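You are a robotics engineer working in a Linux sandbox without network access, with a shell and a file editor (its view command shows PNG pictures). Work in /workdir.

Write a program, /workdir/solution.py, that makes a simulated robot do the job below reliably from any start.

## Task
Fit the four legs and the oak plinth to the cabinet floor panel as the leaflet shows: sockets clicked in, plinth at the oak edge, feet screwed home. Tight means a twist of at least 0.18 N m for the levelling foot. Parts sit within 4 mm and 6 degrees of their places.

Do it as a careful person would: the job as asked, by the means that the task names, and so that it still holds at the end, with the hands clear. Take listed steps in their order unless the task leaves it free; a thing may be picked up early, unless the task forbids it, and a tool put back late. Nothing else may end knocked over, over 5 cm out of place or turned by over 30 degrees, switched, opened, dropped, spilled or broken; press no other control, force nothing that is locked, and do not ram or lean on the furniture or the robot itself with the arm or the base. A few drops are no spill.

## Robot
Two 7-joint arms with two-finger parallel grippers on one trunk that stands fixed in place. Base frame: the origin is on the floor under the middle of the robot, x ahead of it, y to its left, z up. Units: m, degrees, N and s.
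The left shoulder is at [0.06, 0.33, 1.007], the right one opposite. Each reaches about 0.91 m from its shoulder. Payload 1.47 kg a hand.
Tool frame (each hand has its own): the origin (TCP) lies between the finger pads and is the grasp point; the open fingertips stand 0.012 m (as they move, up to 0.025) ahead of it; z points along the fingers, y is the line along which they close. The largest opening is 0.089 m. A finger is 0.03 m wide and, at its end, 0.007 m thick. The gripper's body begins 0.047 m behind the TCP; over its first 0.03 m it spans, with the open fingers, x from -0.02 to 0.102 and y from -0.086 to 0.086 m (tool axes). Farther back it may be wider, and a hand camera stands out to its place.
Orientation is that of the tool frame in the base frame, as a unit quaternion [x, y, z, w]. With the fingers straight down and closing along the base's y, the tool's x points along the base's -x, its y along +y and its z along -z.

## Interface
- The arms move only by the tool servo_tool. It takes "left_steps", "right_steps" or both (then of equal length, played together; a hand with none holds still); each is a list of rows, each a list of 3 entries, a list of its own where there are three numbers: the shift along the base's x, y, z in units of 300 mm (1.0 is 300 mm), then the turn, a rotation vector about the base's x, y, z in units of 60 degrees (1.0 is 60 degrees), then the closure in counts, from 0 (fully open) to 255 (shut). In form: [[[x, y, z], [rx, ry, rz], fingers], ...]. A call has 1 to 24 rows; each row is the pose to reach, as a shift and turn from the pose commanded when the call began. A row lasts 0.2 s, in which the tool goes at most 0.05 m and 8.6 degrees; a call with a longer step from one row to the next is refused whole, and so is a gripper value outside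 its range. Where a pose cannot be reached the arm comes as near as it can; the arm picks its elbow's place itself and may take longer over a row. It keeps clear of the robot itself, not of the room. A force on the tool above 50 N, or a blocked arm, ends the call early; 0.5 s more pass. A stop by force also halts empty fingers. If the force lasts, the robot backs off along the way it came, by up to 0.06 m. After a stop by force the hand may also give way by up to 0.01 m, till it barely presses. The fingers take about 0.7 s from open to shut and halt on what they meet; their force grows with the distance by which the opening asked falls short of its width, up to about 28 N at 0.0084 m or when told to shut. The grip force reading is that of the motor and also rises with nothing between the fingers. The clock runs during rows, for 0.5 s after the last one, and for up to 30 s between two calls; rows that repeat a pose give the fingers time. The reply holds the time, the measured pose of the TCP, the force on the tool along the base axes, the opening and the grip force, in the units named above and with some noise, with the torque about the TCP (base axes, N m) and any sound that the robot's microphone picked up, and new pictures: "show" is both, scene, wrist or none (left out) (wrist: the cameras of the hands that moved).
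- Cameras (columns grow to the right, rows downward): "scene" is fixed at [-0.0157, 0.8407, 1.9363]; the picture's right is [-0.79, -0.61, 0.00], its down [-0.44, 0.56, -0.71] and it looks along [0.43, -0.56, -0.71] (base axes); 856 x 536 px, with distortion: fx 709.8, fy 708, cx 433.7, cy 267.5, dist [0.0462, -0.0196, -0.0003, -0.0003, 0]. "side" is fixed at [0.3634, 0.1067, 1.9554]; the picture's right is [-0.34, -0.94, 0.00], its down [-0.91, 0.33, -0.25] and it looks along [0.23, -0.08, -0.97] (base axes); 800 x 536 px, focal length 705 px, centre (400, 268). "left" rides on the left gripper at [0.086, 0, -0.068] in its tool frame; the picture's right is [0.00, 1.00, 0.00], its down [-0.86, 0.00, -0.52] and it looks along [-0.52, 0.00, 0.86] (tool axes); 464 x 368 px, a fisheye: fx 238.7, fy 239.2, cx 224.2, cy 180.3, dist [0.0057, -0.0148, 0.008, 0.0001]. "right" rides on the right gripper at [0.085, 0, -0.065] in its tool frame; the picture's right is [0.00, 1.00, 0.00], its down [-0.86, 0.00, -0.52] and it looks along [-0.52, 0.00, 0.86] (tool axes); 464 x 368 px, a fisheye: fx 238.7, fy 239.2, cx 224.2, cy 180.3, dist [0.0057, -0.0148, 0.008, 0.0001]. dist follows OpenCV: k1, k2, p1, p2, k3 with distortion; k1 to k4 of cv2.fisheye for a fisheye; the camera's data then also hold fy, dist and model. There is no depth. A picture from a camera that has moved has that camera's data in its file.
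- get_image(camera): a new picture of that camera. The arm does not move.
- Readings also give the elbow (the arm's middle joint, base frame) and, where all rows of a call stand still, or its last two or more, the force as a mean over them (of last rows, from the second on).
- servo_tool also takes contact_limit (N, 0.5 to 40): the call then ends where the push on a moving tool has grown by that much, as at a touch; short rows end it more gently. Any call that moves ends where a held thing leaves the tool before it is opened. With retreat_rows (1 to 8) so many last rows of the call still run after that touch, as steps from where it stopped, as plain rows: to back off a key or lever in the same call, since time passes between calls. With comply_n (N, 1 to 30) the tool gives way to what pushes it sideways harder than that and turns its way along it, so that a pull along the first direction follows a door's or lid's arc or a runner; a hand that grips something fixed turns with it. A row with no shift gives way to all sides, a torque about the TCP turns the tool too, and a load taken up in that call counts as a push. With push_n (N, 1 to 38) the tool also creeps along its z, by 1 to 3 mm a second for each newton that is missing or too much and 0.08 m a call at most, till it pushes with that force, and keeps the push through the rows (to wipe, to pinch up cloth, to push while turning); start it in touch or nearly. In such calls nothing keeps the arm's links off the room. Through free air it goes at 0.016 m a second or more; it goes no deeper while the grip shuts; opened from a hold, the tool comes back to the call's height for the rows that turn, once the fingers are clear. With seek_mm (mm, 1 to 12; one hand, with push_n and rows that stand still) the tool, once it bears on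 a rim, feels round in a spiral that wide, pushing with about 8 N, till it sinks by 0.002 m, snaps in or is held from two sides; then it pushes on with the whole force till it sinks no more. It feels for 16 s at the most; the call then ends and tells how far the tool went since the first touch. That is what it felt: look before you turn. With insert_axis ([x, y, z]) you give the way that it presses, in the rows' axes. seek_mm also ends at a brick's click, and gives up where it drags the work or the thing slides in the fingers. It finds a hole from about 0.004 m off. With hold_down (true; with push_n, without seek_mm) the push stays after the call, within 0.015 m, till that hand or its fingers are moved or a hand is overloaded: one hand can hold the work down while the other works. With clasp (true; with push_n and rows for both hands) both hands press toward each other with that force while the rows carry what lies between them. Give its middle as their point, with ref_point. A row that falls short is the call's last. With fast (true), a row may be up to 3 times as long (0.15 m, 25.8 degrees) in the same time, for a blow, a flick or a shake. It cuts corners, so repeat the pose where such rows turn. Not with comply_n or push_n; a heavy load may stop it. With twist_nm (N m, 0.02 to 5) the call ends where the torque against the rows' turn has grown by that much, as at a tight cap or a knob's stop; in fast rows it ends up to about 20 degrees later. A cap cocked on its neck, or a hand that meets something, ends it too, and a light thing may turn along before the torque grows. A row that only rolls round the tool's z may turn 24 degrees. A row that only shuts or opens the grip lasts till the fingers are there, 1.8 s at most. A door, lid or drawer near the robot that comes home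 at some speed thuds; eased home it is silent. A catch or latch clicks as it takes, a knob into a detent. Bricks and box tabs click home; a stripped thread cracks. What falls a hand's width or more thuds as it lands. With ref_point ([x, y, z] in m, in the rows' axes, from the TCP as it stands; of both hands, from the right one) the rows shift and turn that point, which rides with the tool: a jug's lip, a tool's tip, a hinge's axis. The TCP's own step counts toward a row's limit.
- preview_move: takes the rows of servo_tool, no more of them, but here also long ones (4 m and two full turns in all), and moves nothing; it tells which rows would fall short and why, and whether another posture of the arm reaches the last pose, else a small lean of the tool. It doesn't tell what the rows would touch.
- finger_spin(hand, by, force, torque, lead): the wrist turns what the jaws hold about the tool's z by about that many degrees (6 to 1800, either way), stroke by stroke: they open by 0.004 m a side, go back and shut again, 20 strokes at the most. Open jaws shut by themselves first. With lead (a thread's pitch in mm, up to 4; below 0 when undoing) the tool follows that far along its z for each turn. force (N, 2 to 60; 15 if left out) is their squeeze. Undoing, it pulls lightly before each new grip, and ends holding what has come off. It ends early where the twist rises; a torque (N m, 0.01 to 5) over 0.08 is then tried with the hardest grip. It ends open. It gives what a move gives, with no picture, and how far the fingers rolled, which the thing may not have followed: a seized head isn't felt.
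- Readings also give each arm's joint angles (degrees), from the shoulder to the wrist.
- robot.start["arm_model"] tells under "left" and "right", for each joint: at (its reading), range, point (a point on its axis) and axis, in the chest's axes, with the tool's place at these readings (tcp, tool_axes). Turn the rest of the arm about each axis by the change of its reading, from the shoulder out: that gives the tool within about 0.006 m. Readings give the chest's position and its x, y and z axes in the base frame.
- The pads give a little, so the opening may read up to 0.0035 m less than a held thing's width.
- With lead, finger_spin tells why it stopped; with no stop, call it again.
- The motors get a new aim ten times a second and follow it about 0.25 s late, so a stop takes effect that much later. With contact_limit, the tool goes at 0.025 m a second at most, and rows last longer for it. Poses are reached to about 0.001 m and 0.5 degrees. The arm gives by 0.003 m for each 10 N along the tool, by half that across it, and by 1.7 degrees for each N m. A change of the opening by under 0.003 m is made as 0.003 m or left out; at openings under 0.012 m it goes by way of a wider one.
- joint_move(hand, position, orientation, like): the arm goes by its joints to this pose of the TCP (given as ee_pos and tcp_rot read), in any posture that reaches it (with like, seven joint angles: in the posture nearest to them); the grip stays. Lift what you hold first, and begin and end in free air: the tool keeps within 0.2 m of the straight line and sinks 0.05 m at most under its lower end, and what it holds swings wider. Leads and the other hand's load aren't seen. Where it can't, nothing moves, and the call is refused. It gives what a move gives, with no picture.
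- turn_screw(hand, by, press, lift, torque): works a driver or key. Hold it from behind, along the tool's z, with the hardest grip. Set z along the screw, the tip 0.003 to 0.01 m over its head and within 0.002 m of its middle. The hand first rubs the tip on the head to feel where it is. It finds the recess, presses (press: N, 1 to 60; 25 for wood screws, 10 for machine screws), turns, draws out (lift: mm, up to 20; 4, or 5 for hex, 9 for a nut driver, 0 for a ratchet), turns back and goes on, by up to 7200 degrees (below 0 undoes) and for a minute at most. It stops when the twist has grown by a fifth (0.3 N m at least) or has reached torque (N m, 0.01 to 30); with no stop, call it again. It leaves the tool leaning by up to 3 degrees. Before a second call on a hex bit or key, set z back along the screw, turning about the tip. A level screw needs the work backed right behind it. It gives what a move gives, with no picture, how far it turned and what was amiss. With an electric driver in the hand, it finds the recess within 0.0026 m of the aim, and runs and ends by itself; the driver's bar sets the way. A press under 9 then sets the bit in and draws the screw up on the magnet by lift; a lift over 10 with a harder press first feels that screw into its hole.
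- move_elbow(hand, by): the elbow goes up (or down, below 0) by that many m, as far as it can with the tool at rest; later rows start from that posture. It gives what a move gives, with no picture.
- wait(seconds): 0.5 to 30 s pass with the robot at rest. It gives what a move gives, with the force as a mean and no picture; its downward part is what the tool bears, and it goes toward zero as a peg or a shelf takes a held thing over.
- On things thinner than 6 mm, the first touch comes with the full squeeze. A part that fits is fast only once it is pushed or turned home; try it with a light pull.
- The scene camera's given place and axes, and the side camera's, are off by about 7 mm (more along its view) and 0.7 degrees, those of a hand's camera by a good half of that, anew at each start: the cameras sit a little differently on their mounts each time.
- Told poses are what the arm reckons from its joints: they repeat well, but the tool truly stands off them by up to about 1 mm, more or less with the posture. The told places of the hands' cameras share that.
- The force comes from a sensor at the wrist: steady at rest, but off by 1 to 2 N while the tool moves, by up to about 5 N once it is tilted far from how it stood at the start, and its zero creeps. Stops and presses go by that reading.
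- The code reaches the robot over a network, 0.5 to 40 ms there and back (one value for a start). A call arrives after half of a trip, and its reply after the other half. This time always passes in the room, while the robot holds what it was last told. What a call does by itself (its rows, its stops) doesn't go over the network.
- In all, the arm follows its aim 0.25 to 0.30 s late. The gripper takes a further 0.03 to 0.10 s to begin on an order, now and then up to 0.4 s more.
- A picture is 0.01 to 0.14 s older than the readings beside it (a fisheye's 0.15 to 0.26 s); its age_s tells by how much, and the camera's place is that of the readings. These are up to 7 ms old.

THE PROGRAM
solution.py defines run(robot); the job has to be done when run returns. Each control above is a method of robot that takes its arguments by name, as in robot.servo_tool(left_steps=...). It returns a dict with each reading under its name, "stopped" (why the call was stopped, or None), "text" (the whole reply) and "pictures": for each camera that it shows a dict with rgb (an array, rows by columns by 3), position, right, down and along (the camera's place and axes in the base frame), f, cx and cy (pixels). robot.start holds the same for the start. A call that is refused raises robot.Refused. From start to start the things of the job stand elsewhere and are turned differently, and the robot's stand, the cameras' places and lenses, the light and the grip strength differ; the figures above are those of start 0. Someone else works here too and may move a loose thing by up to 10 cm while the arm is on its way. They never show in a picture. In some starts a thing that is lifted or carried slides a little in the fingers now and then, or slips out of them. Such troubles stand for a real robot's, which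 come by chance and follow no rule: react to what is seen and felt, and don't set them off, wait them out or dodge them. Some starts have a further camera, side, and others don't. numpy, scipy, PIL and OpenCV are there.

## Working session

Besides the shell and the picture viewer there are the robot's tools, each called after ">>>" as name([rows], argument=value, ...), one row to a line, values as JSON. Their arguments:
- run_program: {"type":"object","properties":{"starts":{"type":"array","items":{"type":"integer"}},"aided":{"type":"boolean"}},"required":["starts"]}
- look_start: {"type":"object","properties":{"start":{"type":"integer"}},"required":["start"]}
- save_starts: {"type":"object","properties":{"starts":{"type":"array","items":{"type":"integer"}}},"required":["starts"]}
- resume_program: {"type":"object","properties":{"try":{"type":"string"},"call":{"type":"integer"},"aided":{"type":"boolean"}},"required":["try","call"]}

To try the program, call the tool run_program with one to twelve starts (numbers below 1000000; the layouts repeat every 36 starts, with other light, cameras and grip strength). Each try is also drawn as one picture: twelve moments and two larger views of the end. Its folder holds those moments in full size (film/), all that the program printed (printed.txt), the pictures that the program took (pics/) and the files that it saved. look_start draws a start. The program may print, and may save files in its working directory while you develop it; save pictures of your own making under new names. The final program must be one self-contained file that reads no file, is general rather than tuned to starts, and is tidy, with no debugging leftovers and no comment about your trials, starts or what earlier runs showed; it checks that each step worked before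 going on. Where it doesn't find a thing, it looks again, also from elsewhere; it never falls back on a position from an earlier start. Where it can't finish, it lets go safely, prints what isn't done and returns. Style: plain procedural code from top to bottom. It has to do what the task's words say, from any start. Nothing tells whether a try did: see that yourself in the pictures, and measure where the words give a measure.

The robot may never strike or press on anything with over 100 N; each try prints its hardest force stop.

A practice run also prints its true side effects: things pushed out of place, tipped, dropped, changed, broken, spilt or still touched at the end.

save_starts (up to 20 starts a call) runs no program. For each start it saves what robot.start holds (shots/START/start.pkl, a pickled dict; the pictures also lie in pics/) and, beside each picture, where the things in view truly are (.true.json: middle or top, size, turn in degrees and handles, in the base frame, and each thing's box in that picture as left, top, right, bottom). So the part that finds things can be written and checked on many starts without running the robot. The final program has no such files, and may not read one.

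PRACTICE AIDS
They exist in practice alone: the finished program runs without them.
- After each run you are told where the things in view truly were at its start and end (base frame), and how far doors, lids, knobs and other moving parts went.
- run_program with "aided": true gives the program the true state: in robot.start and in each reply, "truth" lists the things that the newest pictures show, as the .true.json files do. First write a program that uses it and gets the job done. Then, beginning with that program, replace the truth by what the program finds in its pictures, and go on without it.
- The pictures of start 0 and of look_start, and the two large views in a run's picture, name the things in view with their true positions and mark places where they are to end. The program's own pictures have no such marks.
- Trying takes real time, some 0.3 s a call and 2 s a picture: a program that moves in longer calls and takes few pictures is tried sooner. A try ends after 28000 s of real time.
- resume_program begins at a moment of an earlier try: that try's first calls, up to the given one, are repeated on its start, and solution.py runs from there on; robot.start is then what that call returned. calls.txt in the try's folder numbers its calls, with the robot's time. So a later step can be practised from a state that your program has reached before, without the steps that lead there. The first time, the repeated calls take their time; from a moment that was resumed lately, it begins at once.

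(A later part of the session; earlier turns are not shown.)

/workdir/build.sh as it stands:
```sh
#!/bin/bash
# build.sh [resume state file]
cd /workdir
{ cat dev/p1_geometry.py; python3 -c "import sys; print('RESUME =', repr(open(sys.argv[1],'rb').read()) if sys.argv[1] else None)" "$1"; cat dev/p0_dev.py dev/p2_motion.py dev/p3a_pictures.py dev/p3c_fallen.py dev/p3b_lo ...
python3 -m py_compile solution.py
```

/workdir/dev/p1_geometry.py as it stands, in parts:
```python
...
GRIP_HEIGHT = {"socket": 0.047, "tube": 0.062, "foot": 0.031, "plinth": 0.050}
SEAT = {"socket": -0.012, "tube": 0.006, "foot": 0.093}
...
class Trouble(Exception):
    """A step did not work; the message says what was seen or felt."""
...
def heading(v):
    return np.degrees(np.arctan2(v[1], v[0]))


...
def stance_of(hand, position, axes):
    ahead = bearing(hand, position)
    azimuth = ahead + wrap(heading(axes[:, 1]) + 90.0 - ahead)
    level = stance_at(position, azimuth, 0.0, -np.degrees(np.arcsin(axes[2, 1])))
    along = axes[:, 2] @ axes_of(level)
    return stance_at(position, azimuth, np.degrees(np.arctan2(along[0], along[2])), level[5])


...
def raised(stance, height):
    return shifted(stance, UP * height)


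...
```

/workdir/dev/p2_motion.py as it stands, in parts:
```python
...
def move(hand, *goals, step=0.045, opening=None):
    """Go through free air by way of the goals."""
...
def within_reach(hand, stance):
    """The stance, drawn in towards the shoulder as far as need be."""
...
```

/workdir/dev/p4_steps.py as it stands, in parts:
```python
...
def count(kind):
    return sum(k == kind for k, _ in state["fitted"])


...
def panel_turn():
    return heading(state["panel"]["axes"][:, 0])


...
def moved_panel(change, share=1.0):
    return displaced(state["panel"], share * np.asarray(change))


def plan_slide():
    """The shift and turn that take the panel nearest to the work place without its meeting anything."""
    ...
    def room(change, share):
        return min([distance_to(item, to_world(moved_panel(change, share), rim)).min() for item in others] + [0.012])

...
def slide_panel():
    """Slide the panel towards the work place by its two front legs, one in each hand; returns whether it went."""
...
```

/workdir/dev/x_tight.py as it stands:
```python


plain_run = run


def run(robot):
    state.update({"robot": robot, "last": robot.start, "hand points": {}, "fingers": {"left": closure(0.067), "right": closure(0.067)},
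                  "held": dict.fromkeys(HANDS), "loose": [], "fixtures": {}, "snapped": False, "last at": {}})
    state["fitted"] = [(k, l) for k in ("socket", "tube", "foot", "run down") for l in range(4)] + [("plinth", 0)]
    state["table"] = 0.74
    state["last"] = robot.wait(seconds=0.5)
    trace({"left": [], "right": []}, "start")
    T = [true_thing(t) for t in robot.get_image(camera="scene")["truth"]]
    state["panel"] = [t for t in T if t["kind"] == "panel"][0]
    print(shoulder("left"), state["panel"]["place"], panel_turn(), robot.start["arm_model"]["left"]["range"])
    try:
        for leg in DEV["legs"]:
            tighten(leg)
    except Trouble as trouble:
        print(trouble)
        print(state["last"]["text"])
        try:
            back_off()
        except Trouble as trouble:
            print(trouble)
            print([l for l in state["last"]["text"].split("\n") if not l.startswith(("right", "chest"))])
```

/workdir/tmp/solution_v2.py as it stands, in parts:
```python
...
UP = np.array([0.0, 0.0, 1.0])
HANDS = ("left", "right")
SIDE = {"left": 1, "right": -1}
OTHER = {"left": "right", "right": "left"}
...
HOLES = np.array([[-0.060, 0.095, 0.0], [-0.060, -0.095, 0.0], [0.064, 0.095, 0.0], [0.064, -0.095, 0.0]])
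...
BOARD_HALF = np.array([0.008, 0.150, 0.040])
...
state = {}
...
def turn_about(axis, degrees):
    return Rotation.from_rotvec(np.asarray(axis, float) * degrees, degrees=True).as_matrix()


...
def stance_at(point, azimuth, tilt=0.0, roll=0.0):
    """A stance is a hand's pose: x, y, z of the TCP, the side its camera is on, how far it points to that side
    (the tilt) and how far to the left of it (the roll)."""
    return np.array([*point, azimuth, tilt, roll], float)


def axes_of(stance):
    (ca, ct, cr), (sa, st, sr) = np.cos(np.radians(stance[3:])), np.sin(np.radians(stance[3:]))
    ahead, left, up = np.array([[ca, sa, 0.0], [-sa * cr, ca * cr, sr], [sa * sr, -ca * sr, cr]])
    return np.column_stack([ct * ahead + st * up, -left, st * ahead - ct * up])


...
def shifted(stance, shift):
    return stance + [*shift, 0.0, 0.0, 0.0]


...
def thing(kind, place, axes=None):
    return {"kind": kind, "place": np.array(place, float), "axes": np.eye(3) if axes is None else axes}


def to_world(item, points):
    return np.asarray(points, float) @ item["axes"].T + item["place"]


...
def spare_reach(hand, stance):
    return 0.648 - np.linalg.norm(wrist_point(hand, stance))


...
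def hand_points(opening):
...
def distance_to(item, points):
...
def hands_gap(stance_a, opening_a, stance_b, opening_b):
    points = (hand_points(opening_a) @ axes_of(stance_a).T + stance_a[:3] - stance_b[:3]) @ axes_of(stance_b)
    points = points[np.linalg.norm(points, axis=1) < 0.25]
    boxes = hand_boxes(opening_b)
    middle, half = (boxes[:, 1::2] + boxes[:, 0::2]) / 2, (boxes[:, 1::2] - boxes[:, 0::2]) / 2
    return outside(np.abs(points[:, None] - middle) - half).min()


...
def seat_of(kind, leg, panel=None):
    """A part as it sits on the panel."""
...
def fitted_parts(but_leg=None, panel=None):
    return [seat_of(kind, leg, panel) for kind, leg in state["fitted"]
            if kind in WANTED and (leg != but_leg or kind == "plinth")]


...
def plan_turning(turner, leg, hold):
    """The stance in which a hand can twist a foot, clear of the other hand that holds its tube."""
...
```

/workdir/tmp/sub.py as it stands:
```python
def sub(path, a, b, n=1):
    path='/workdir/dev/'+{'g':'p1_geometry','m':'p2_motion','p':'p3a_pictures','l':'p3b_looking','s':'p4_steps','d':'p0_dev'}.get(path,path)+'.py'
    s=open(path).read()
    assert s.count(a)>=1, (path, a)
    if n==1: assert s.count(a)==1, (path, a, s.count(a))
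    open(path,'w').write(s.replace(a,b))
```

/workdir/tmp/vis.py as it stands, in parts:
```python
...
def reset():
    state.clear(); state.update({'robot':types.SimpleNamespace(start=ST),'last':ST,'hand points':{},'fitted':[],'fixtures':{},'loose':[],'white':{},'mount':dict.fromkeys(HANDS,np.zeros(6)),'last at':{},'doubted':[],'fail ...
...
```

View /workdir/runs/033_start123456/film.png

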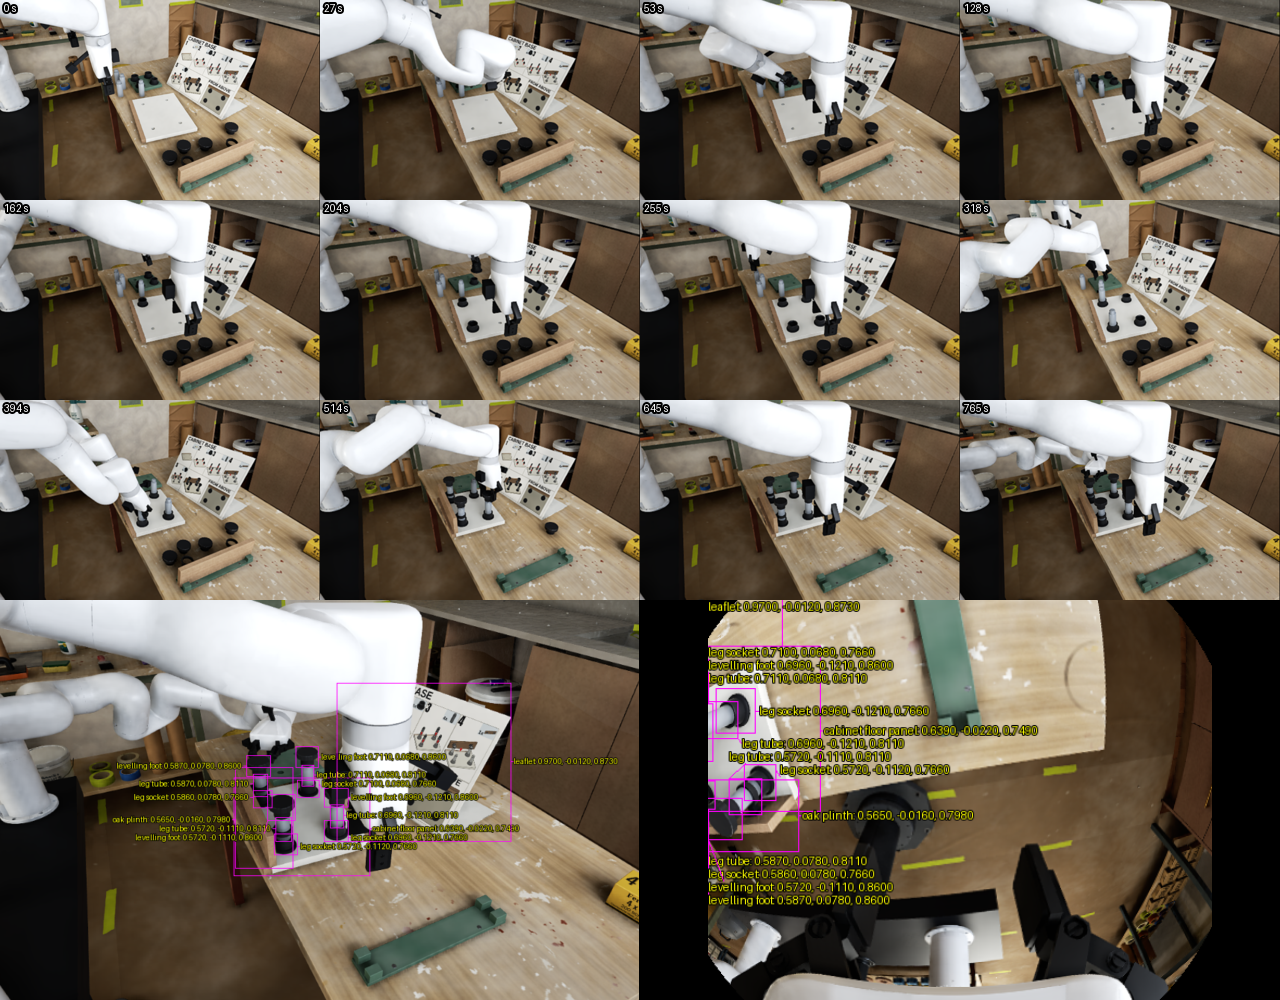

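```bash
cd /workdir && cat > solution.py <<'EOF'
def run(robot):
    print(robot.start["text"])
    r = robot.wait(seconds=1.0)
    print(r["text"])
EOF
```

```text
(no output)
```

>>> resume_program(try="033_start123456", call=224, aided=true)

```text
start 123456: the program ran to its end; ended at 396 s after 1 calls; force stops 0; side effects: pl tube1 is still touched; pl tube3 is still touched; picture: runs/036_start123456/film.png
truly, at the start (base frame, m): cabinet floor panel middle [0.674, -0.08, 0.749], turned -99.0 degrees; leg tube middle [0.664, 0.127, 0.787], turned -107.0 degrees; leg tube middle [0.559, 0.173, 0.787], turned -125.0 degrees; leg tube middle [0.596, 0.243, 0.787], turned -103.0 degrees; leg tube middle [0.584, 0.311, 0.787], turned -97.0 degrees; oak plinth middle [0.715, -0.419, 0.788], turned 0.0 degrees; leg socket middle [0.682, 0.283, 0.766], turned -90.0 degrees; levelling foot middle [0.588, -0.341, 0.757], turned -92.0 degrees; leg socket middle [0.682, 0.197, 0.766], turned -90.0 degrees; levelling foot middle [0.661, -0.317, 0.757], turned -83.0 degrees; leg socket middle [0.768, 0.283, 0.766], turned -90.0 degrees; levelling foot middle [0.742, -0.342, 0.757], turned -89.0 degrees; leg socket middle [0.768, 0.197, 0.766], turned -90.0 degrees; levelling foot middle [0.895, -0.313, 0.757], turned -60.0 degrees
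truly, at the end (base frame, m): cabinet floor panel middle [0.639, -0.023, 0.749], turned -94.0 degrees; leg tube middle [0.695, -0.123, 0.811], turned -129.0 degrees; leg tube middle [0.572, -0.113, 0.811], turned -145.0 degrees; leg tube middle [0.709, 0.066, 0.811], turned -119.0 degrees; leg tube middle [0.583, 0.076, 0.812], turned -71.0 degrees; oak plinth middle [0.715, -0.419, 0.788], turned 0.0 degrees; leg socket middle [0.585, 0.075, 0.766], turned -113.0 degrees; levelling foot middle [0.588, -0.341, 0.757], turned -92.0 degrees; leg socket middle [0.709, 0.067, 0.766], turned -57.0 degrees; levelling foot middle [0.661, -0.317, 0.757], turned -83.0 degrees; leg socket middle [0.572, -0.114, 0.766], turned -127.0 degrees; levelling foot middle [0.742, -0.342, 0.757], turned -89.0 degrees; leg socket middle [0.696, -0.123, 0.766], turned -72.0 degrees; levelling foot middle [0.895, -0.313, 0.757], turned -60.0 degrees; leaflet middle [0.97, -0.012, 0.873], turned -80.0 degrees
time: 394.2
left_ee_pos: [0.5722, 0.0824, 0.823]
left_tcp_rot: [0.936, -0.293, 0.184, 0.057]
left_wrist_force: [2.7, 2.3, 1.4]
left_ft_torque: [0.18, -0.08, 0.08]
left_grip_width: 0.0295
left_grip_force: 28.3
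left_joint angles: [15.6, 20.5, 9.8, 125.8, 2.5, 12.2, -13.1]
left_elbow: [0.2031, 0.281, 1.2632]
right_ee_pos: [0.5704, -0.114, 0.8211]
right_tcp_rot: [0.937, 0.293, 0.182, -0.052]
right_wrist_force: [-1.0, -6.6, -0.5]
right_ft_torque: [-0.21, -0.01, -0.01]
right_grip_width: 0.0301
right_grip_force: 27.7
right_joint angles: [29.0, 18.6, -5.0, 127.9, 22.3, 12.9, -31.1]
right_elbow: [0.187, -0.265, 1.2681]
left joints allow a turn about the tool's z of: [210.0, -230.0]
right joints allow a turn about the tool's z of: [240.0, -210.0]
chest position: [0.0001, 0.0001, 1.007]
chest axes: [[1.0, 0.0, 0.0], [0.0, 1.0, 0.0001], [0.0, -0.0001, 1.0]]
stops so far: 1
time: 395.7
left_ee_pos: [0.5722, 0.0824, 0.823]
left_tcp_rot: [0.936, -0.293, 0.184, 0.057]
left_wrist_force: [2.8, 2.0, 1.1]
left_mean force: [2.8, 2.02, 1.05]
left_ft_torque: [0.18, -0.07, 0.08]
left_grip_width: 0.0295
left_grip_force: 27.4
left_joint angles: [15.6, 20.5, 9.8, 125.7, 2.5, 12.2, -13.1]
left_elbow: [0.2031, 0.281, 1.2632]
right_ee_pos: [0.5704, -0.1139, 0.821]
right_tcp_rot: [0.937, 0.293, 0.183, -0.053]
right_wrist_force: [-1.1, -6.6, -0.6]
right_mean force: [-1.19, -6.67, -0.62]
right_ft_torque: [-0.22, 0.02, 0.0]
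right_grip_width: 0.0301
right_grip_force: 28.1
right_joint angles: [28.9, 18.6, -5.0, 127.9, 22.3, 12.9, -31.1]
right_elbow: [0.187, -0.265, 1.2681]
chest position: [0.0001, 0.0001, 1.007]
chest axes: [[1.0, 0.0, 0.0], [0.0, 1.0, 0.0001], [0.0, -0.0001, 1.0]]
stops so far: 1
```

```bash
cd /workdir && cp tmp/solution_v2.py solution.py && rm -rf dev_bak_036 && cp -r dev dev_bak_036 && cd tmp && cat > hold2.py <<'EOF'
from vis import *
reset(); state['table']=0.74
state["fitted"] = [(k, l) for k in ("socket", "tube", "foot", "run down") for l in range(4)] + [("plinth", 0)]
for name,pl,turn in (('nominal',[0.63,-0.015],0),('123456',[0.639,-0.022],-4),('far',[0.642,-0.015],0),('+4',[0.63,-0.015],4)):
    state['panel']=thing('panel',[*pl,0.758],turn_about(UP,turn))
    for leg in range(4):
        holder=HANDS[leg%2]; point=to_world(state['panel'],HOLES[leg]+UP*0.0685); o=[]
        for az in (125,120,115,110,105,100) if leg<2 else (100,95,90,85,80,75):
            hold=stance_at(point,turn-SIDE[holder]*az,88); al=axes_of(hold)[:,2]; hold=shifted(hold,-0.012*al); back=shifted(hold,-0.05*al)
            board=thing('board',to_world(seat_of('plinth',0),UP*0.04),state['panel']['axes']); board['half']=BOARD_HALF
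            pts=hand_points(0.044)@axes_of(hold).T+hold[:3]
            others=[p for p in fitted_parts(leg) if p['kind']!='plinth']
            gb=distance_to(board,pts).min(); go=min(distance_to(p,pts).min() for p in others)
            try:
                st=plan_turning(OTHER[holder],leg,hold); tg=min(hands_gap(stance_at(st[:3],st[3]-a,st[4]),0.066,hold,0.03) for a in (0,20,40))
            except Trouble: tg=-0.099
            o.append('%d: %3.0f/%3.0f b%2.0f o%2.0f t%2.0f'%(az,1000*spare_reach(holder,hold),1000*spare_reach(holder,back),1000*gb,1000*go,1000*tg))
        print('%7s'%name,leg,' | '.join(o))
EOF
python3 hold2.py
```

```text
nominal 0 125:  26/ -3 b 2 o20 t16 | 120:  47/ 21 b 1 o25 t17 | 115:  69/ 46 b 1 o29 t16 | 110:  92/ 72 b-1 o34 t17 | 105: 114/ 98 b-4 o40 t16 | 100: 136/125 b-7 o46 t17
nominal 1 125:  25/ -6 b 2 o20 t16 | 120:  46/ 18 b 1 o25 t17 | 115:  68/ 43 b 1 o29 t16 | 110:  90/ 68 b-1 o34 t17 | 105: 112/ 94 b-4 o40 t16 | 100: 135/120 b-7 o46 t17
nominal 2 100:  17/  6 b105 o68 t14 | 95:  39/ 32 b99 o62 t14 | 90:  61/ 59 b93 o57 t13 | 85:  83/ 85 b88 o51 t13 | 80: 104/111 b81 o46 t11 | 75: 123/136 b73 o40 t13
nominal 3 100:  15/  2 b105 o68 t13 | 95:  38/ 29 b99 o62 t13 | 90:  60/ 55 b93 o57 t11 | 85:  82/ 82 b88 o51 t13 | 80: 103/108 b81 o46 t12 | 75: 123/133 b73 o40 t12
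 123456 0 125:  -7/-38 b 2 o20 t17 | 120:  14/-14 b 1 o25 t16 | 115:  36/ 11 b 1 o29 t17 | 110:  58/ 37 b-1 o34 t16 | 105:  81/ 62 b-4 o40 t17 | 100: 103/ 89 b-7 o46 t16
 123456 1 125:  39/ 10 b 2 o20 t17 | 120:  61/ 35 b 1 o25 t16 | 115:  83/ 60 b 1 o29 t17 | 110: 105/ 86 b-1 o34 t16 | 105: 127/112 b-4 o40 t17 | 100: 150/138 b-7 o46 t16
 123456 2 100: -16/-30 b105 o68 t14 | 95:   6/ -3 b99 o62 t13 | 90:  29/ 24 b93 o57 t13 | 85:  51/ 50 b88 o51 t13 | 80:  72/ 77 b81 o46 t12 | 75:  92/102 b73 o40 t12
 123456 3 100:  30/ 19 b105 o68 t13 | 95:  53/ 46 b99 o62 t13 | 90:  75/ 73 b93 o57 t13 | 85:  96/ 99 b88 o51 t12 | 80: 117/124 b81 o46 t11 | 75: 136/149 b73 o40 t11
    far 0 125:  14/-15 b 2 o20 t16 | 120:  36/  9 b 1 o25 t17 | 115:  58/ 35 b 1 o29 t16 | 110:  80/ 61 b-1 o34 t17 | 105: 102/ 87 b-4 o40 t16 | 100: 125/113 b-7 o46 t17
    far 1 125:  13/-18 b 2 o20 t16 | 120:  34/  6 b 1 o25 t17 | 115:  56/ 31 b 1 o29 t16 | 110:  78/ 57 b-1 o34 t17 | 105: 101/ 82 b-4 o40 t16 | 100: 123/109 b-7 o46 t17
    far 2 100:   5/ -6 b105 o68 t13 | 95:  28/ 21 b99 o62 t13 | 90:  50/ 47 b93 o57 t11 | 85:  71/ 74 b88 o51 t13 | 80:  92/ 99 b81 o46 t12 | 75: 112/124 b73 o40 t12
    far 3 100:   4/-10 b105 o68 t13 | 95:  26/ 17 b99 o62 t13 | 90:  49/ 44 b93 o57 t13 | 85:  71/ 70 b88 o51 t13 | 80:  92/ 96 b81 o46 t12 | 75: 112/122 b73 o40 t10
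     +4 0 125:  49/ 23 b 2 o20 t17 | 120:  71/ 48 b 1 o25 t16 | 115:  93/ 74 b 1 o29 t17 | 110: 116/100 b-1 o34 t16 | 105: 138/126 b-4 o40 t17 | 100: 161/153 b-7 o46 t16
     +4 1 125:   1/-32 b 2 o20 t17 | 120:  22/ -8 b 1 o25 t16 | 115:  43/ 16 b 1 o29 t17 | 110:  65/ 41 b-1 o34 t16 | 105:  87/ 66 b-4 o40 t17 | 100: 110/ 92 b-7 o46 t16
     +4 2 100:  41/ 33 b105 o68 t14 | 95:  64/ 60 b99 o62 t14 | 90:  85/ 86 b93 o57 t13 | 85: 106/112 b88 o51 t12 | 80: 126/137 b81 o46 t13 | 75: 144/161 b73 o40 t12
     +4 3 100:  -9/-25 b105 o68 t13 | 95:  14/  2 b99 o62 t13 | 90:  36/ 28 b93 o57 t13 | 85:  59/ 55 b88 o51 t13 | 80:  80/ 82 b81 o46 t12 | 75: 101/107 b73 o40 t12
```

```bash
cd /workdir/tmp && (for r in "0 1 2 3 4 5 6 7 8" "9 10 11 12 13 14 15 16 17" "18 19 20 21 22 23 24 25 26" "27 28 29 30 31 32 33 34 35"; do python3 planall.py $r > pa_${r%% *}.txt & done; wait; cat pa_0.txt pa_9.txt pa_18.txt pa_27.txt | cut -c1-200)
```

```text
 0  0L00/21 1L25/22 2L25/23 3R32/12 1R00/30 0L00/18 3R15/30 2L25/30 S[ 0.0  0.0  0.0] 0R00/15(0 0 50|-0 -90) 0R00/26 1R00/26 3R15/24 2R32/18 23.9s
 1  0L00/19 1L15/22 2L15/27 3R32/17 0L00/18 2L15/30 1L15/28 3R15/30 S[ 0.0  0.0 -0.0] 0R00/15(0 0 50|-0 -90) 0R00/26 1R00/26 3R00/30 2R25/20 26.5s
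 2  0L00/21 1L15/20 2L25/22 3L39/22 3R00/22 0L00/15 1L15/30 2R25/30 S[ 0.0  0.0 -0.0] 0R00/15(0 0 50|-0 -90) 0R00/26 1R00/26 3R00/30 2R25/20 25.5s
 3  0L00/21 1L15/22 2L15/27 3L46/16 0L00/22 1R15/30 3R15/30 2L15/30 S[ 0.0  0.0 -0.0] 0R00/15(0 0 50|-0 -90) 0R00/26 1R00/26 3R00/30 2R32/18 25.7s
 4  0L00/15 1L15/22 2L25/23 3R39/16 0L00/20 3R15/30 1L15/30 2R25/30 S[ 0.0  0.0 -0.0] 0R00/15(0 0 50|-0 -90) 0R00/26 1R00/26 3R00/30 2R25/20 25.1s
 5  0L00/21 1L15/20 2L15/22 3L46/22 0L00/22 3R15/21 1L15/15 2R25/30 S[ 0.0  0.0  0.0] 0R00/15(0 0 50|-0 -90) 0R00/26 1R00/26 3R00/30 2R39/18 25.6s
 6  0L00/21 2L15/22 1L25/23 3R46/15 0L00/30 1R15/29 2L15/16 3R25/30 S[ 0.0  0.0  0.0] 0R00/15(0 0 50|-0 -90) 0R00/26 1R00/26 3R00/30 2R25/20 29.3s
 7  0L00/20 2L15/19 1L32/18 3R32/22 0L00/25 2L15/30 1R15/20 3R25/30 S[ 0.0  0.0  0.0] 0R00/15(0 0 50|-0 -90) 0R00/26 1R00/26 3R00/30 2R25/20 24.5s
 8  0L00/21 2L25/19 1L25/23 3R32/05 0L00/15 1R15/30 3R25/30 2L25/30 S[ 0.0  0.0 -0.0] 0R00/15(0 0 50|-0 -90) 0R00/26 1R00/26 3R00/30 2R25/20 24.9s
 9  0L00/21 2L15/22 1L25/23 3R32/11 1R00/15 0L00/30 3R15/30 2L15/30 S[ 0.0  0.0 -0.0] 0R00/15(0 0 50|-0 -90) 0R00/26 1R00/26 3R00/30 2R25/20 23.9s
10  0L00/21 2L15/19 1L25/23 3R32/07 0L00/30 1R15/30 2L15/19 3R25/30 S[ 0.0  0.0 -0.0] 0R00/15(0 0 50|-0 -90) 0R00/26 1R00/26 3R00/30 2R25/20 30.0s
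11  0L00/18 1L15/22 2L32/22 3R32/18 0L00/22 1L15/30 3R15/15 2R32/30 S[ 0.0  0.0  0.0] 0R00/15(0 0 50|-0 -90) 0R00/26 1R00/26 3R00/30 2R32/18 26.8s
12  0L00/21 1L15/22 2L15/14 3L39/22 0L00/30 3R15/30 1L15/15 2R25/30 S[ 0.0  0.0  0.0] 0R00/15(0 0 50|-0 -90) 0R00/26 1R00/26 3R00/30 2R39/18 27.3s
13  0L00/21 1L25/22 2L25/23 3R32/08 0L00/20 1R15/19 3R15/29 2R25/30 S[ 0.0  0.0 -0.0] 0R00/15(0 0 50|-0 -90) 0R00/26 1R00/26 3R00/30 2R25/20 27.6s
14  0L00/21 1L15/23 2L15/22 3L39/22 1R00/30 0L00/20 3R15/30 2L15/30 S[ 0.0  0.0  0.0] 0R00/15(0 0 50|-0 -90) 0R00/26 1R00/26 3R00/30 2R25/20 27.0s
15  0L00/21 1L25/22 2L25/15 3R32/06 0L00/30 3R15/22 1L25/30 2R25/30 S[ 0.0  0.0  0.0] 0R00/15(0 0 50|-0 -90) 0R00/26 1R00/26 3R00/30 2R32/18 27.2s
16  0L00/21 1L25/22 2L25/23 3R32/07 1R00/21 0L00/26 3R15/17 2R25/30 S[ 0.0  0.0 -0.0] 0R00/15(0 0 50|-0 -90) 0R00/26 1R00/26 3R00/30 2R25/20 26.1s
17  0L00/21 1L15/22 2L15/27 3R32/15 0L00/16 3R15/29 1L15/30 2L15/30 S[ 0.0  0.0 -0.0] 0R00/15(0 0 50|-0 -90) 0R00/26 1R00/26 3R00/30 2R46/18 20.9s
18  0L15/21 1L32/19 2L32/22 S[ 0.0 -25.5  0.0] 3L32/13 3R00/22 0L00/30 1L00/16 2L00/30 S[ 0.0  0.0  0.0] 0R00/15(0 0 50|-0 -90) 0R00/26 1R00/26 3R00/30 2R39/18 29.0s
19  0L00/21 2L15/22 1L25/23 3L46/16 0L00/30 2L15/17 1R15/16 3R15/30 S[ 0.0  0.0 -0.0] 0R00/15(0 0 50|-0 -90) 0R00/26 1R00/26 3R00/30 2R46/18 29.2s
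20  0L00/21 1L15/27 2L15/22 3L32/22 0L00/19 2L15/30 1R15/17 3R15/30 S[ 0.0  0.0  0.0] 0R00/15(0 0 50|-0 -90) 0R00/26 1R00/26 3R00/30 2R39/18 25.1s
21  0L00/19 1L25/22 2L25/23 3R32/22 1R00/30 0L00/30 3R15/30 2L25/30 S[ 0.0  0.0  0.0] 0R00/15(0 0 50|-0 -90) 0R00/26 1R00/26 3R00/30 2R25/20 21.1s
22  0L00/21 1L25/22 2L15/20 3L46/22 0L00/30 1R00/16 3R15/19 2R25/30 S[ 0.0  0.0  0.0] 0R00/15(0 0 50|-0 -90) 0R00/26 1R00/26 3R00/30 2R32/18 28.6s
23  0L00/18 1L15/27 2L15/22 3L39/22 0L00/15 3R15/28 1L15/30 2L15/30 S[ 0.0  0.0 -0.0] 0R00/15(0 0 50|-0 -90) 0R00/26 1R00/26 3R00/30 2R25/20 26.1s
24  0L00/21 1L15/21 2L15/22 3L46/22 0L00/17 3R15/18 2L15/17 1R15/30 S[ 0.0  0.0 -0.0] 0R00/15(0 0 50|-0 -90) 0R00/26 1R00/26 3R00/30 2R25/20 27.5s
25  0L00/21 2L15/22 1L25/23 3R32/12 0L00/15 1R15/30 2L15/30 3R32/24 S[ 0.0  0.0 -0.0] 0R00/15(0 0 50|-0 -90) 0R00/26 1R00/26 3R00/30 2R32/18 25.0s
26  0L00/21 1L15/22 2L25/23 3L46/15 0L00/30 3R15/30 1L15/30 2R32/30 S[ 0.0  0.0  0.0] 0R00/15(0 0 50|-0 -90) 0R00/26 1R00/26 3R00/30 2R32/18 21.8s
27  0L00/21 2L15/19 1L25/23 3R39/08 0L00/30 1R15/30 3R25/23 2L15/30 S[ 0.0  0.0 -0.0] 0R00/15(0 0 50|-0 -90) 0R00/26 1R00/26 3R00/30 2R46/18 23.3s
28  0L00/21 1L15/22 2L32/22 3R32/07 0L15/22 3R15/30 1L15/19 2L32/23 S[ 0.0  0.0 -0.0] 0R00/15(0 0 50|-0 -90) 0R00/26 1R00/26 3R00/30 2R39/18 25.8s
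29  0L00/15 2L25/19 1L32/22 3R39/03 0L00/26 1R15/30 3R25/30 2L25/30 S[ 0.0  0.0 -0.0] 0R00/15(0 0 50|-0 -90) 0R00/26 1R00/26 3R00/30 2R32/18 25.4s
30  0L15/22 1L15/27 3R32/14 2L32/17 0L15/30 1R00/16 3R15/30 2R39/26 S[ 0.0  0.0  0.0] 0R00/15(0 0 50|-0 -90) 0R00/26 1R00/26 3R00/30 2R32/18 26.0s
31  0L00/21 2L15/25 1L25/22 3L46/22 0L00/30 3R15/18 1R25/18 2L15/30 S[ 0.0  0.0 -0.0] 0R00/15(0 0 50|-0 -90) 0R00/26 1R00/26 3R00/30 2R39/18 27.1s
32  0L00/21 2L15/19 1L25/23 3R32/19 0L00/30 1R15/16 3R15/18 2L15/30 S[ 0.0  0.0 -0.0] 0R00/15(0 0 50|-0 -90) 0R00/26 1R00/26 3R00/30 2R39/18 25.1s
33  0L00/19 1L25/17 2L25/16 3R32/14 1R00/30 0L00/30 2L25/30 3R25/30 S[ 0.0  0.0 -0.0] 0R00/15(0 0 50|-0 -90) 0R00/26 1R00/26 3R00/30 2R25/20 24.9s
34  0L00/19 1L25/22 2L25/23 3R32/06 0L00/30 1R15/15 3R15/30 2R32/29 S[ 0.0  0.0 -0.0] 0R00/15(0 0 50|-0 -90) 0R00/26 1R00/26 3R00/30 2R25/20 25.8s
35  0L00/21 2L15/19 1L25/23 3R32/22 0L00/30 1R00/17 3R15/15 2R25/30 S[ 0.0  0.0 -0.0] 0R00/15(0 0 50|-0 -90) 0R00/26 1R00/26 3R00/30 2R32/18 28.6s
```

```bash
cd /workdir/tmp && cat > ed37.py <<'EOF'
from sub import sub
sub('g', '''def drawn_off(stance, distance):''', '''def backed(stance, distance):
    return shifted(stance, -distance * axes_of(stance)[:, 2])


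def drawn_off(stance, distance):''')
sub('g', '''LOOK_FROM = {''', '''SLIDE_HEIGHT = {"socket": 0.035, "tube": 0.064, "foot": 0.116}  # where a leg is held to slide the panel
LOOK_FROM = {''')
sub('s', '''def plan_turning(turner, leg, hold):''', '''def plan_hold(leg):
    """The stance in which a hand holds a tube from the side, clear of the plinth; None where it is out of reach."""
    holder, point = HANDS[leg % 2], to_world(state["panel"], HOLES[leg] + UP * 0.0685)
    for swing in (120, 116, 112) if leg < 2 else (95, 90, 85, 80):
        hold = backed(stance_at(point, panel_turn() - SIDE[holder] * swing, 88), 0.012)
        if spare_reach(holder, backed(hold, 0.05)) > 0.010:
            return hold
    return None


def plan_turning(turner, leg, hold):''')
sub('s', '''    kind, change = "tube" if count("tube") == 4 else "socket", plan_slide()
    if np.linalg.norm(change * [1, 1, 0, 0.003]) < 0.012 or not {(kind, 0), (kind, 1)} <= set(state["fitted"]):
        return False

    def stances(share):
        panel = moved_panel(change, share)
        height = 0.064 if kind == "tube" else GRIP_HEIGHT[kind] + SEAT[kind]
        points, turn = to_world(panel, HOLES[:2] + UP * height), heading(panel["axes"][:, 0])
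''', '''    kind, change = "foot" if count("plinth") else "tube" if count("tube") else "socket", plan_slide()
    handles = {("run down" if kind == "foot" else kind, leg) for leg in (0, 1)}
    if np.linalg.norm(change * [1, 1, 0, 0.003]) < 0.012 or not handles <= set(state["fitted"]):
        return False

    def stances(share):
        panel = moved_panel(change, share)
        points, turn = to_world(panel, HOLES[:2] + UP * SLIDE_HEIGHT[kind]), heading(panel["axes"][:, 0])
''')
sub('s', '''# ---------------------------------------------------------------- the steps
''', '''def centre_panel():
    """Slide the panel till it is seen at the work place, or as near to it as there is room."""
    for _ in range(3):
        if not slide_panel():
            return


# ---------------------------------------------------------------- the steps
''')
sub('s', '''    if kind == "plinth":
        slide_panel()
''', '''    if kind == "plinth":
        centre_panel()
''')
sub('s', '''    point = to_world(state["panel"], HOLES[leg] + UP * 0.0685)
    hold = stance_at(point, panel_turn() - SIDE[holder] * (120 if leg < 2 else 95), 88)
    along = axes_of(hold)[:, 2]
    hold = shifted(hold, -0.012 * along)
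    start, back = plan_turning(turner, leg, hold), shifted(hold, -0.05 * along)
''', '''    if not count("tight") and any(plan_hold(other) is None for other in range(4)):
        centre_panel()
    hold = plan_hold(leg)
    if hold is None:
        raise Trouble("a tube is out of reach")
    start, back = plan_turning(turner, leg, hold), backed(hold, 0.05)
''')
sub('s', '''            back = shifted(stance, -0.05 * axes_of(stance)[:, 2])
            move(hand, back, raised(back, 0.10), stance_at(back[:3] + UP * 0.12, back[3], 30), step=0.02)
''', '''            back = within_reach(hand, backed(stance, 0.05))
            move(hand, back, raised(back, 0.10), stance_at(back[:3] + UP * 0.12, back[3], 30), step=0.02)
''')
sub('s', '''            grasp = stance_of(hand, stance[:3] - short * axes_of(stance)[:, 2], axes_of(stance))
''', '''            grasp = stance_of(hand, backed(stance, short)[:3], axes_of(stance))
''')
EOF
python3 ed37.py && cd .. && grep -n "axes_of(.*)\[:, 2\]" dev/p[1-4]*.py | grep -v "p3_" ; ./build.sh && cat dev/x_tight.py >> solution.py && echo 'DEV["legs"]=[0,2,1,3]' >> solution.py; sed -n 378,392p runs/033_start123456/calls.txt
```

```text
dev/p1_geometry.py:125:    return shifted(stance, -distance * axes_of(stance)[:, 2])
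dev/p1_geometry.py:130:    return shifted(stance, -distance * axes_of(stance * [1, 1, 1, 1, 0, 1])[:, 2])
dev/p1_geometry.py:182:    along = axes_of(stance)[:, 2]
dev/p1_geometry.py:194:    wrist, along = wrist_point(hand, stance), axes_of(stance)[:, 2]
dev/p4_steps.py:131:    height = -np.vstack(lumps(out_of_hand(load, 0 * UP, axes_of(stance_at(UP, 0, tilt)))))[:, 2].min()
378 729.7 s servo_tool
379 736.7 s servo_tool
380 737.8 s servo_tool
381 738.9 s wait
382 738.9 s get_image
383 744.8 s servo_tool
384 747.8 s servo_tool
385 750.1 s servo_tool
386 751.3 s servo_tool
387 752.1 s servo_tool
388 752.8 s servo_tool
389 753.6 s servo_tool
390 754.4 s servo_tool
391 755.1 s servo_tool
392 755.9 s servo_tool
```

>>> resume_program(try="033_start123456", call=382, aided=true)

```text
start 123456: the program ran to its end; ended at 893 s after 85 calls; force stops 0; side effects: none; picture: runs/037_start123456/film.png
truly, at the start (base frame, m): cabinet floor panel middle [0.674, -0.08, 0.749], turned -99.0 degrees; leg tube middle [0.664, 0.127, 0.787], turned -107.0 degrees; leg tube middle [0.559, 0.173, 0.787], turned -125.0 degrees; leg tube middle [0.596, 0.243, 0.787], turned -103.0 degrees; leg tube middle [0.584, 0.311, 0.787], turned -97.0 degrees; oak plinth middle [0.715, -0.419, 0.788], turned 0.0 degrees; leg socket middle [0.682, 0.283, 0.766], turned -90.0 degrees; levelling foot middle [0.588, -0.341, 0.757], turned -92.0 degrees; leg socket middle [0.682, 0.197, 0.766], turned -90.0 degrees; levelling foot middle [0.661, -0.317, 0.757], turned -83.0 degrees; leg socket middle [0.768, 0.283, 0.766], turned -90.0 degrees; levelling foot middle [0.742, -0.342, 0.757], turned -89.0 degrees; leg socket middle [0.768, 0.197, 0.766], turned -90.0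 degrees; levelling foot middle [0.895, -0.313, 0.757], turned -60.0 degrees
truly, at the end (base frame, m): cabinet floor panel middle [0.639, -0.022, 0.749], turned -94.0 degrees; leg tube middle [0.696, -0.122, 0.811], turned 140.0 degrees; leg tube middle [0.573, -0.112, 0.811], turned 131.0 degrees; leg tube middle [0.71, 0.069, 0.811], turned 147.0 degrees; leg tube middle [0.586, 0.078, 0.811], turned -162.0 degrees; oak plinth middle [0.564, -0.016, 0.798], turned -94.0 degrees; leg socket middle [0.586, 0.078, 0.766], turned -113.0 degrees; levelling foot middle [0.696, -0.122, 0.86], turned -161.0 degrees; leg socket middle [0.71, 0.068, 0.766], turned -58.0 degrees; levelling foot middle [0.573, -0.112, 0.86], turned -148.0 degrees; leg socket middle [0.572, -0.112, 0.766], turned -127.0 degrees; levelling foot middle [0.586, 0.078, 0.86], turned -146.0 degrees; leg socket middle [0.696, -0.121, 0.766], turned -73.0 degrees; levelling foot middle [0.71, 0.069, 0.86], turned -143.0 degrees; leaflet middle [0.97, -0.012, 0.873], turned -80.0 degrees
[0.0601 0.3302 1.007 ] [ 0.639 -0.022  0.758] -4.0 [[-175.0, 175.0], [-116.0, 118.0], [-175.0, 175.0], [-3.0, 181.0], [-175.0, 175.0], [-95.0, 178.0], [-175.0, 175.0]]
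Foot 1 is tight at 0.52 N m.
Foot 3 is tight at 0.38 N m.
Foot 2 is tight at 0.39 N m.
Foot 4 is tight at 0.63 N m.
```

```bash
cd /workdir && ./build.sh && sed 's/        for leg in DEV\["legs"\]:/        state["cameras set"] = True\n        S = pickle.loads(STATE); state.update({k: S[k] for k in ("mount", "white", "fixtures")})\n        centre_panel()\n        print(state["panel"]["place"], panel_turn())\n        for leg in DEV["legs"]:/' dev/x_tight.py >> solution.py && echo 'DEV["legs"]=[0,2]' >> solution.py && python3 -c "print('STATE =', repr(open('runs/035_start123456/state_8_214.pkl','rb').read()))" >> solution.py && python3 -m py_compile solution.py
```

```text
(no output)
```

>>> resume_program(try="033_start123456", call=382, aided=true)

```text
start 123456: the program ran to its end; ended at 901 s after 95 calls; force stops 0; side effects: none; picture: runs/038_start123456/film.png
truly, at the start (base frame, m): cabinet floor panel middle [0.674, -0.08, 0.749], turned -99.0 degrees; leg tube middle [0.664, 0.127, 0.787], turned -107.0 degrees; leg tube middle [0.559, 0.173, 0.787], turned -125.0 degrees; leg tube middle [0.596, 0.243, 0.787], turned -103.0 degrees; leg tube middle [0.584, 0.311, 0.787], turned -97.0 degrees; oak plinth middle [0.715, -0.419, 0.788], turned 0.0 degrees; leg socket middle [0.682, 0.283, 0.766], turned -90.0 degrees; levelling foot middle [0.588, -0.341, 0.757], turned -92.0 degrees; leg socket middle [0.682, 0.197, 0.766], turned -90.0 degrees; levelling foot middle [0.661, -0.317, 0.757], turned -83.0 degrees; leg socket middle [0.768, 0.283, 0.766], turned -90.0 degrees; levelling foot middle [0.742, -0.342, 0.757], turned -89.0 degrees; leg socket middle [0.768, 0.197, 0.766], turned -90.0 degrees; levelling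 foot middle [0.895, -0.313, 0.757], turned -60.0 degrees
truly, at the end (base frame, m): cabinet floor panel middle [0.636, -0.02, 0.749], turned -93.0 degrees; leg tube middle [0.695, -0.118, 0.811], turned 146.0 degrees; leg tube middle [0.571, -0.111, 0.811], turned 148.0 degrees; leg tube middle [0.705, 0.072, 0.811], turned 153.0 degrees; leg tube middle [0.581, 0.079, 0.811], turned -150.0 degrees; oak plinth middle [0.561, -0.015, 0.798], turned -93.0 degrees; leg socket middle [0.581, 0.078, 0.766], turned -112.0 degrees; levelling foot middle [0.695, -0.118, 0.86], turned -132.0 degrees; leg socket middle [0.705, 0.072, 0.766], turned -56.0 degrees; levelling foot middle [0.571, -0.111, 0.86], turned -108.0 degrees; leg socket middle [0.571, -0.111, 0.766], turned -126.0 degrees; levelling foot middle [0.58, 0.079, 0.86], turned -134.0 degrees; leg socket middle [0.695, -0.118, 0.766], turned -71.0 degrees; levelling foot middle [0.705, 0.072, 0.86], turned -134.0 degrees; leaflet middle [0.97, -0.012, 0.873], turned -80.0 degrees
[0.0601 0.3302 1.007 ] [ 0.639 -0.022  0.758] -4.0 [[-175.0, 175.0], [-116.0, 118.0], [-175.0, 175.0], [-3.0, 181.0], [-175.0, 175.0], [-95.0, 178.0], [-175.0, 175.0]]
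[ 0.6349 -0.0208  0.758 ] -3.192804184692645
Foot 1 is tight at 0.44 N m.
Foot 3 is tight at 0.43 N m.
```

```bash
cd /workdir && head -48 runs/038_start123456/log.txt | cut -c1-200
```

```text
  #1 t=739.9 L n=0 [0.5845 0.0768 0.9355 94.3 -0.4 -0.1] F [0.3, -0.8, 0.1] Tz -0.01 w 0.0668 g 0.1 start  ['stops so far: 1'] q 32 23 -8 92 4 65 118
  #1 t=739.9 R n=0 [0.5798 -0.4301 1.0068 -11.0 -0.0 0.2] F [0.8, -0.4, 0.0] Tz 0.01 w 0.0671 g 0.0 start  ['stops so far: 1'] q -10 10 -1 98 0 72 -0
  #2 t=740.8 L n=1 [0.5838 0.0768 0.9596 94.3 -0.4 -0.1] F [0.0, -0.7, 0.3] Tz -0.03 w 0.0668 g 0.2   ['stops so far: 1'] q 32 22 -8 90 4 68 118
  #3 t=741.5 R n=1 [0.5798 -0.4301 1.0068 -11.0 -0.0 0.2] F [0.4, -0.1, -0.1] Tz 0.02 w 0.0671 g 0.0   ['stops so far: 1'] q -10 10 -1 98 0 72 -0
  #4 t=746.3 L n=21 [0.5864 0.0771 0.9349 -39.0 22.3 0.1] F [-0.5, -0.8, -0.5] Tz 0.03 w 0.0736 g 0.0   ['stops so far: 1'] q 16 11 9 118 8 31 -20
  #5 t=749.3 L n=7 [0.5852 0.0763 0.8735 -39.0 22.3 0.1] F [-0.4, -0.7, 0.2] Tz 0.04 w 0.0736 g 0.1 cont=5.0  ['stops so far: 1'] q 16 16 9 121 8 21 -21
  #6 t=752.0 R n=10 [0.5721 -0.1125 0.9338 31.1 22.1 -0.0] F [0.0, 0.0, -0.2] Tz 0.01 w 0.0733 g 0.1   ['stops so far: 1'] q 7 6 15 124 4 28 -12
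  #7 t=755.0 R n=6 [0.5731 -0.1127 0.8738 30.9 22.0 -0.1] F [-0.2, 0.1, -0.1] Tz 0.0 w 0.0733 g 0.1 cont=5.0  ['stops so far: 1'] q 8 12 14 127 1 19 -11
  #8 t=756.7 L n=1 [0.5854 0.0769 0.8737 -39.0 21.8 -0.1] F [-0.5, -0.7, 0.2] Tz 0.05 w 0.0524 g 28.0   ['stops so far: 1'] q 16 16 9 120 8 22 -21
  #9 t=758.4 R n=1 [0.5729 -0.1128 0.8743 31.1 22.1 -0.0] F [-0.1, 0.0, -0.1] Tz 0.02 w 0.0536 g 28.3   ['stops so far: 1'] q 8 12 14 127 1 19 -11
  #10 t=761.8 L n=14 [0.5727 0.0806 0.8747 -34.8 22.5 0.4] F [3.6, -0.1, 0.2] Tz 0.07 w 0.0524 g 27.7   ['stops so far: 1'] q 19 14 7 125 5 19 -14
  #10 t=761.8 R n=14 [0.5714 -0.1112 0.8743 34.5 22.0 -0.7] F [1.6, -2.2, 2.1] Tz 0.01 w 0.0536 g 27.6   ['stops so far: 1'] q 7 12 16 127 2 19 -15
  #11 t=763.1 L n=1 [0.5727 0.0804 0.8746 -34.8 22.5 0.4] F [-0.3, -1.0, -0.1] Tz 0.05 w 0.0727 g 0.1   ['stops so far: 1'] q 19 14 7 124 5 20 -14
  #12 t=764.1 R n=1 [0.5703 -0.1101 0.8732 35.0 21.7 -0.3] F [-0.1, -0.3, -0.4] Tz 0.02 w 0.0733 g 0.1   ['stops so far: 1'] q 6 12 16 127 3 20 -16
  #13 t=765.2 L n=3 [0.5696 0.0801 0.9584 -34.9 22.3 -0.1] F [-0.4, -0.9, -0.2] Tz 0.05 w 0.0727 g 0.0   ['stops so far: 1'] q 18 6 7 120 6 33 -14
  #14 t=766.0 L n=1 [0.5700 0.0801 0.9587 -34.9 22.3 -0.1] F [-0.2, -0.7, -0.1] Tz 0.03 w 0.0727 g 0.1   ['stops so far: 1'] q 18 6 7 120 6 33 -14
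  #15 t=767.2 R n=3 [0.5698 -0.1098 0.9607 35.0 21.8 -0.3] F [-0.2, 0.0, 0.0] Tz 0.0 w 0.0733 g 0.0   ['stops so far: 1'] q 6 4 17 122 6 34 -17
  #16 t=769.9 L n=11 [0.5807 0.4301 1.0077 10.6 -0.1 0.0] F [0.2, -1.1, 0.2] Tz 0.0 w 0.0727 g 0.0   ['stops so far: 1'] q -1 11 -11 97 2 72 -2
  #18 picture 1 right slide_panel
SEEN panel panel [ 0.6373 -0.0219  0.758 ] -4.1 268 0.99 err [-0.7 -0.9  0. ] -0.1
  #19 t=772.0 L n=1 [0.5807 0.4299 1.0078 10.6 -0.1 0.0] F [0.0, -0.9, 0.2] Tz 0.0 w 0.0727 g 0.1   ['stops so far: 1'] q -1 11 -11 97 2 72 -2
  #20 t=772.7 R n=1 [0.5700 -0.1100 0.9607 35.0 21.7 -0.3] F [-0.2, 0.0, -0.1] Tz 0.01 w 0.0733 g 0.1   ['stops so far: 1'] q 6 4 17 122 6 34 -17
  #21 t=773.9 R n=3 [0.5717 -0.1122 0.9338 30.9 22.1 0.4] F [-0.1, -0.1, -0.1] Tz 0.02 w 0.0733 g 0.0   ['stops so far: 1'] q 6 6 17 124 4 29 -12
  #22 t=776.8 R n=6 [0.5695 -0.1130 0.8738 31.0 22.3 0.0] F [-0.1, 0.2, 0.1] Tz 0.0 w 0.0733 g 0.1 cont=5.0  ['stops so far: 1'] q 7 12 16 128 1 19 -10
  #23 t=779.6 L n=11 [0.5838 0.0769 0.9349 -38.9 22.1 0.4] F [-0.2, -1.2, -0.1] Tz 0.06 w 0.0727 g 0.0   ['stops so far: 1'] q 16 10 9 118 7 31 -20
  #24 t=782.6 L n=7 [0.5840 0.0780 0.8729 -38.8 22.1 -0.3] F [-0.4, -0.6, -0.1] Tz 0.04 w 0.0727 g 0.0 cont=5.0  ['stops so far: 1'] q 16 16 9 121 8 22 -22
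  #25 t=784.3 L n=1 [0.5839 0.0780 0.8733 -38.9 22.1 -0.3] F [-0.3, -0.9, 0.1] Tz 0.04 w 0.0524 g 27.7   ['stops so far: 1'] q 16 16 9 121 8 22 -22
  #26 t=786.0 R n=1 [0.5696 -0.1128 0.8743 31.1 22.2 -0.2] F [0.0, 0.1, 2.1] Tz 0.02 w 0.0536 g 27.1   ['stops so far: 1'] q 7 12 15 128 1 19 -10
  #27 t=789.4 L n=14 [0.5731 0.0819 0.8751 -34.9 22.3 1.0] F [4.7, 0.7, 0.0] Tz 0.1 w 0.0524 g 27.7   ['stops so far: 1'] q 19 14 6 124 4 20 -14
  #27 t=789.4 R n=14 [0.5706 -0.1114 0.8745 34.5 21.6 -0.2] F [-0.8, -2.2, 3.7] Tz 0.02 w 0.0536 g 28.1   ['stops so far: 1'] q 6 12 17 127 3 20 -15
  #28 t=790.7 L n=1 [0.5731 0.0821 0.8752 -34.9 22.3 1.1] F [-0.2, -0.7, 0.2] Tz 0.05 w 0.0727 g 0.1   ['stops so far: 1'] q 19 14 6 124 4 20 -13
  #29 t=792.1 R n=1 [0.5703 -0.1115 0.8744 34.5 21.6 -0.3] F [-0.1, 0.0, 0.0] Tz 0.02 w 0.0727 g 0.0   ['stops so far: 1'] q 6 12 17 127 3 20 -15
  #30 t=793.3 L n=3 [0.5701 0.0802 0.9581 -34.8 21.9 -0.0] F [-0.5, -0.8, -0.4] Tz 0.06 w 0.0727 g 0.1   ['stops so far: 1'] q 18 6 7 119 5 33 -14
  #31 t=794.0 L n=1 [0.5704 0.0799 0.9585 -34.9 22.0 0.0] F [-0.3, -0.9, 0.1] Tz 0.05 w 0.0727 g 0.1   ['stops so far: 1'] q 18 6 7 119 5 33 -14
  #32 t=795.2 R n=3 [0.5701 -0.1100 0.9592 34.5 22.0 0.1] F [-0.7, -0.1, -0.5] Tz 0.0 w 0.0727 g 0.1   ['stops so far: 1'] q 4 4 18 122 6 33 -17
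  #33 t=798.0 L n=11 [0.5802 0.4303 1.0068 10.9 -0.3 -0.2] F [0.0, -0.9, 0.1] Tz 0.0 w 0.0727 g 0.0   ['stops so far: 1'] q -1 11 -11 97 2 72 -2
  #35 picture 2 right slide_panel
SEEN panel panel [ 0.6357 -0.0212  0.758 ] -3.4 272 1.00 err [-0.3 -1.2  0. ] -0.4
  #36 t=799.9 L n=1 [0.5802 0.4302 1.0068 10.8 -0.2 -0.2] F [0.1, -0.9, 0.1] Tz 0.0 w 0.0727 g 0.1   ['stops so far: 1'] q -1 11 -11 97 2 72 -2
  #37 t=800.7 R n=1 [0.5702 -0.1102 0.9600 34.5 22.0 0.1] F [0.0, -0.1, 0.1] Tz 0.02 w 0.0733 g 0.1   ['stops so far: 1'] q 4 4 18 122 6 33 -17
  #38 t=801.5 R n=1 [0.5702 -0.1114 0.9346 31.9 22.0 -0.1] F [-0.3, 0.4, 0.1] Tz -0.01 w 0.0733 g 0.1   ['stops so far: 1'] q 5 6 18 124 4 29 -13
  #39 t=804.4 R n=7 [0.5700 -0.1131 0.8731 31.4 21.8 -0.1] F [-0.3, 0.2, -0.1] Tz 0.01 w 0.0733 g 0.1 cont=5.0  ['stops so far: 1'] q 6 12 16 128 0 19 -10
  #40 t=807.3 L n=11 [0.5810 0.0772 0.9343 -38.5 22.0 0.2] F [-0.2, -0.7, -0.1] Tz 0.04 w 0.0727 g 0.0   ['stops so far: 1'] q 17 10 8 118 7 30 -19
  #41 t=810.3 L n=7 [0.5813 0.0772 0.8736 -38.5 22.1 -0.2] F [-0.8, -0.7, -0.4] Tz 0.06 w 0.0727 g 0.1 cont=5.0  ['stops so far: 1'] q 16 16 9 122 8 22 -21
  #42 t=812.0 L n=1 [0.5813 0.0774 0.8744 -38.5 22.0 -0.3] F [-0.6, -0.9, 0.0] Tz 0.06 w 0.0527 g 28.2   ['stops so far: 1'] q 16 16 9 122 8 22 -21
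  #43 t=813.7 R n=1 [0.5702 -0.1131 0.8736 31.4 21.9 -0.2] F [-0.3, -0.1, -0.1] Tz 0.02 w 0.0533 g 27.7   ['stops so far: 1'] q 6 12 16 128 0 19 -10
  #44 t=817.1 L n=14 [0.5731 0.0810 0.8749 -34.7 22.3 1.0] F [4.0, 0.0, 0.2] Tz 0.06 w 0.0527 g 27.7   ['stops so far: 1'] q 20 14 6 124 4 20 -13
  #44 t=817.1 R n=14 [0.5708 -0.1119 0.8738 34.7 21.8 -0.2] F [0.2, -3.4, 0.6] Tz 0.02 w 0.0533 g 28.0   ['stops so far: 1'] q 4 12 18 127 3 20 -16
```

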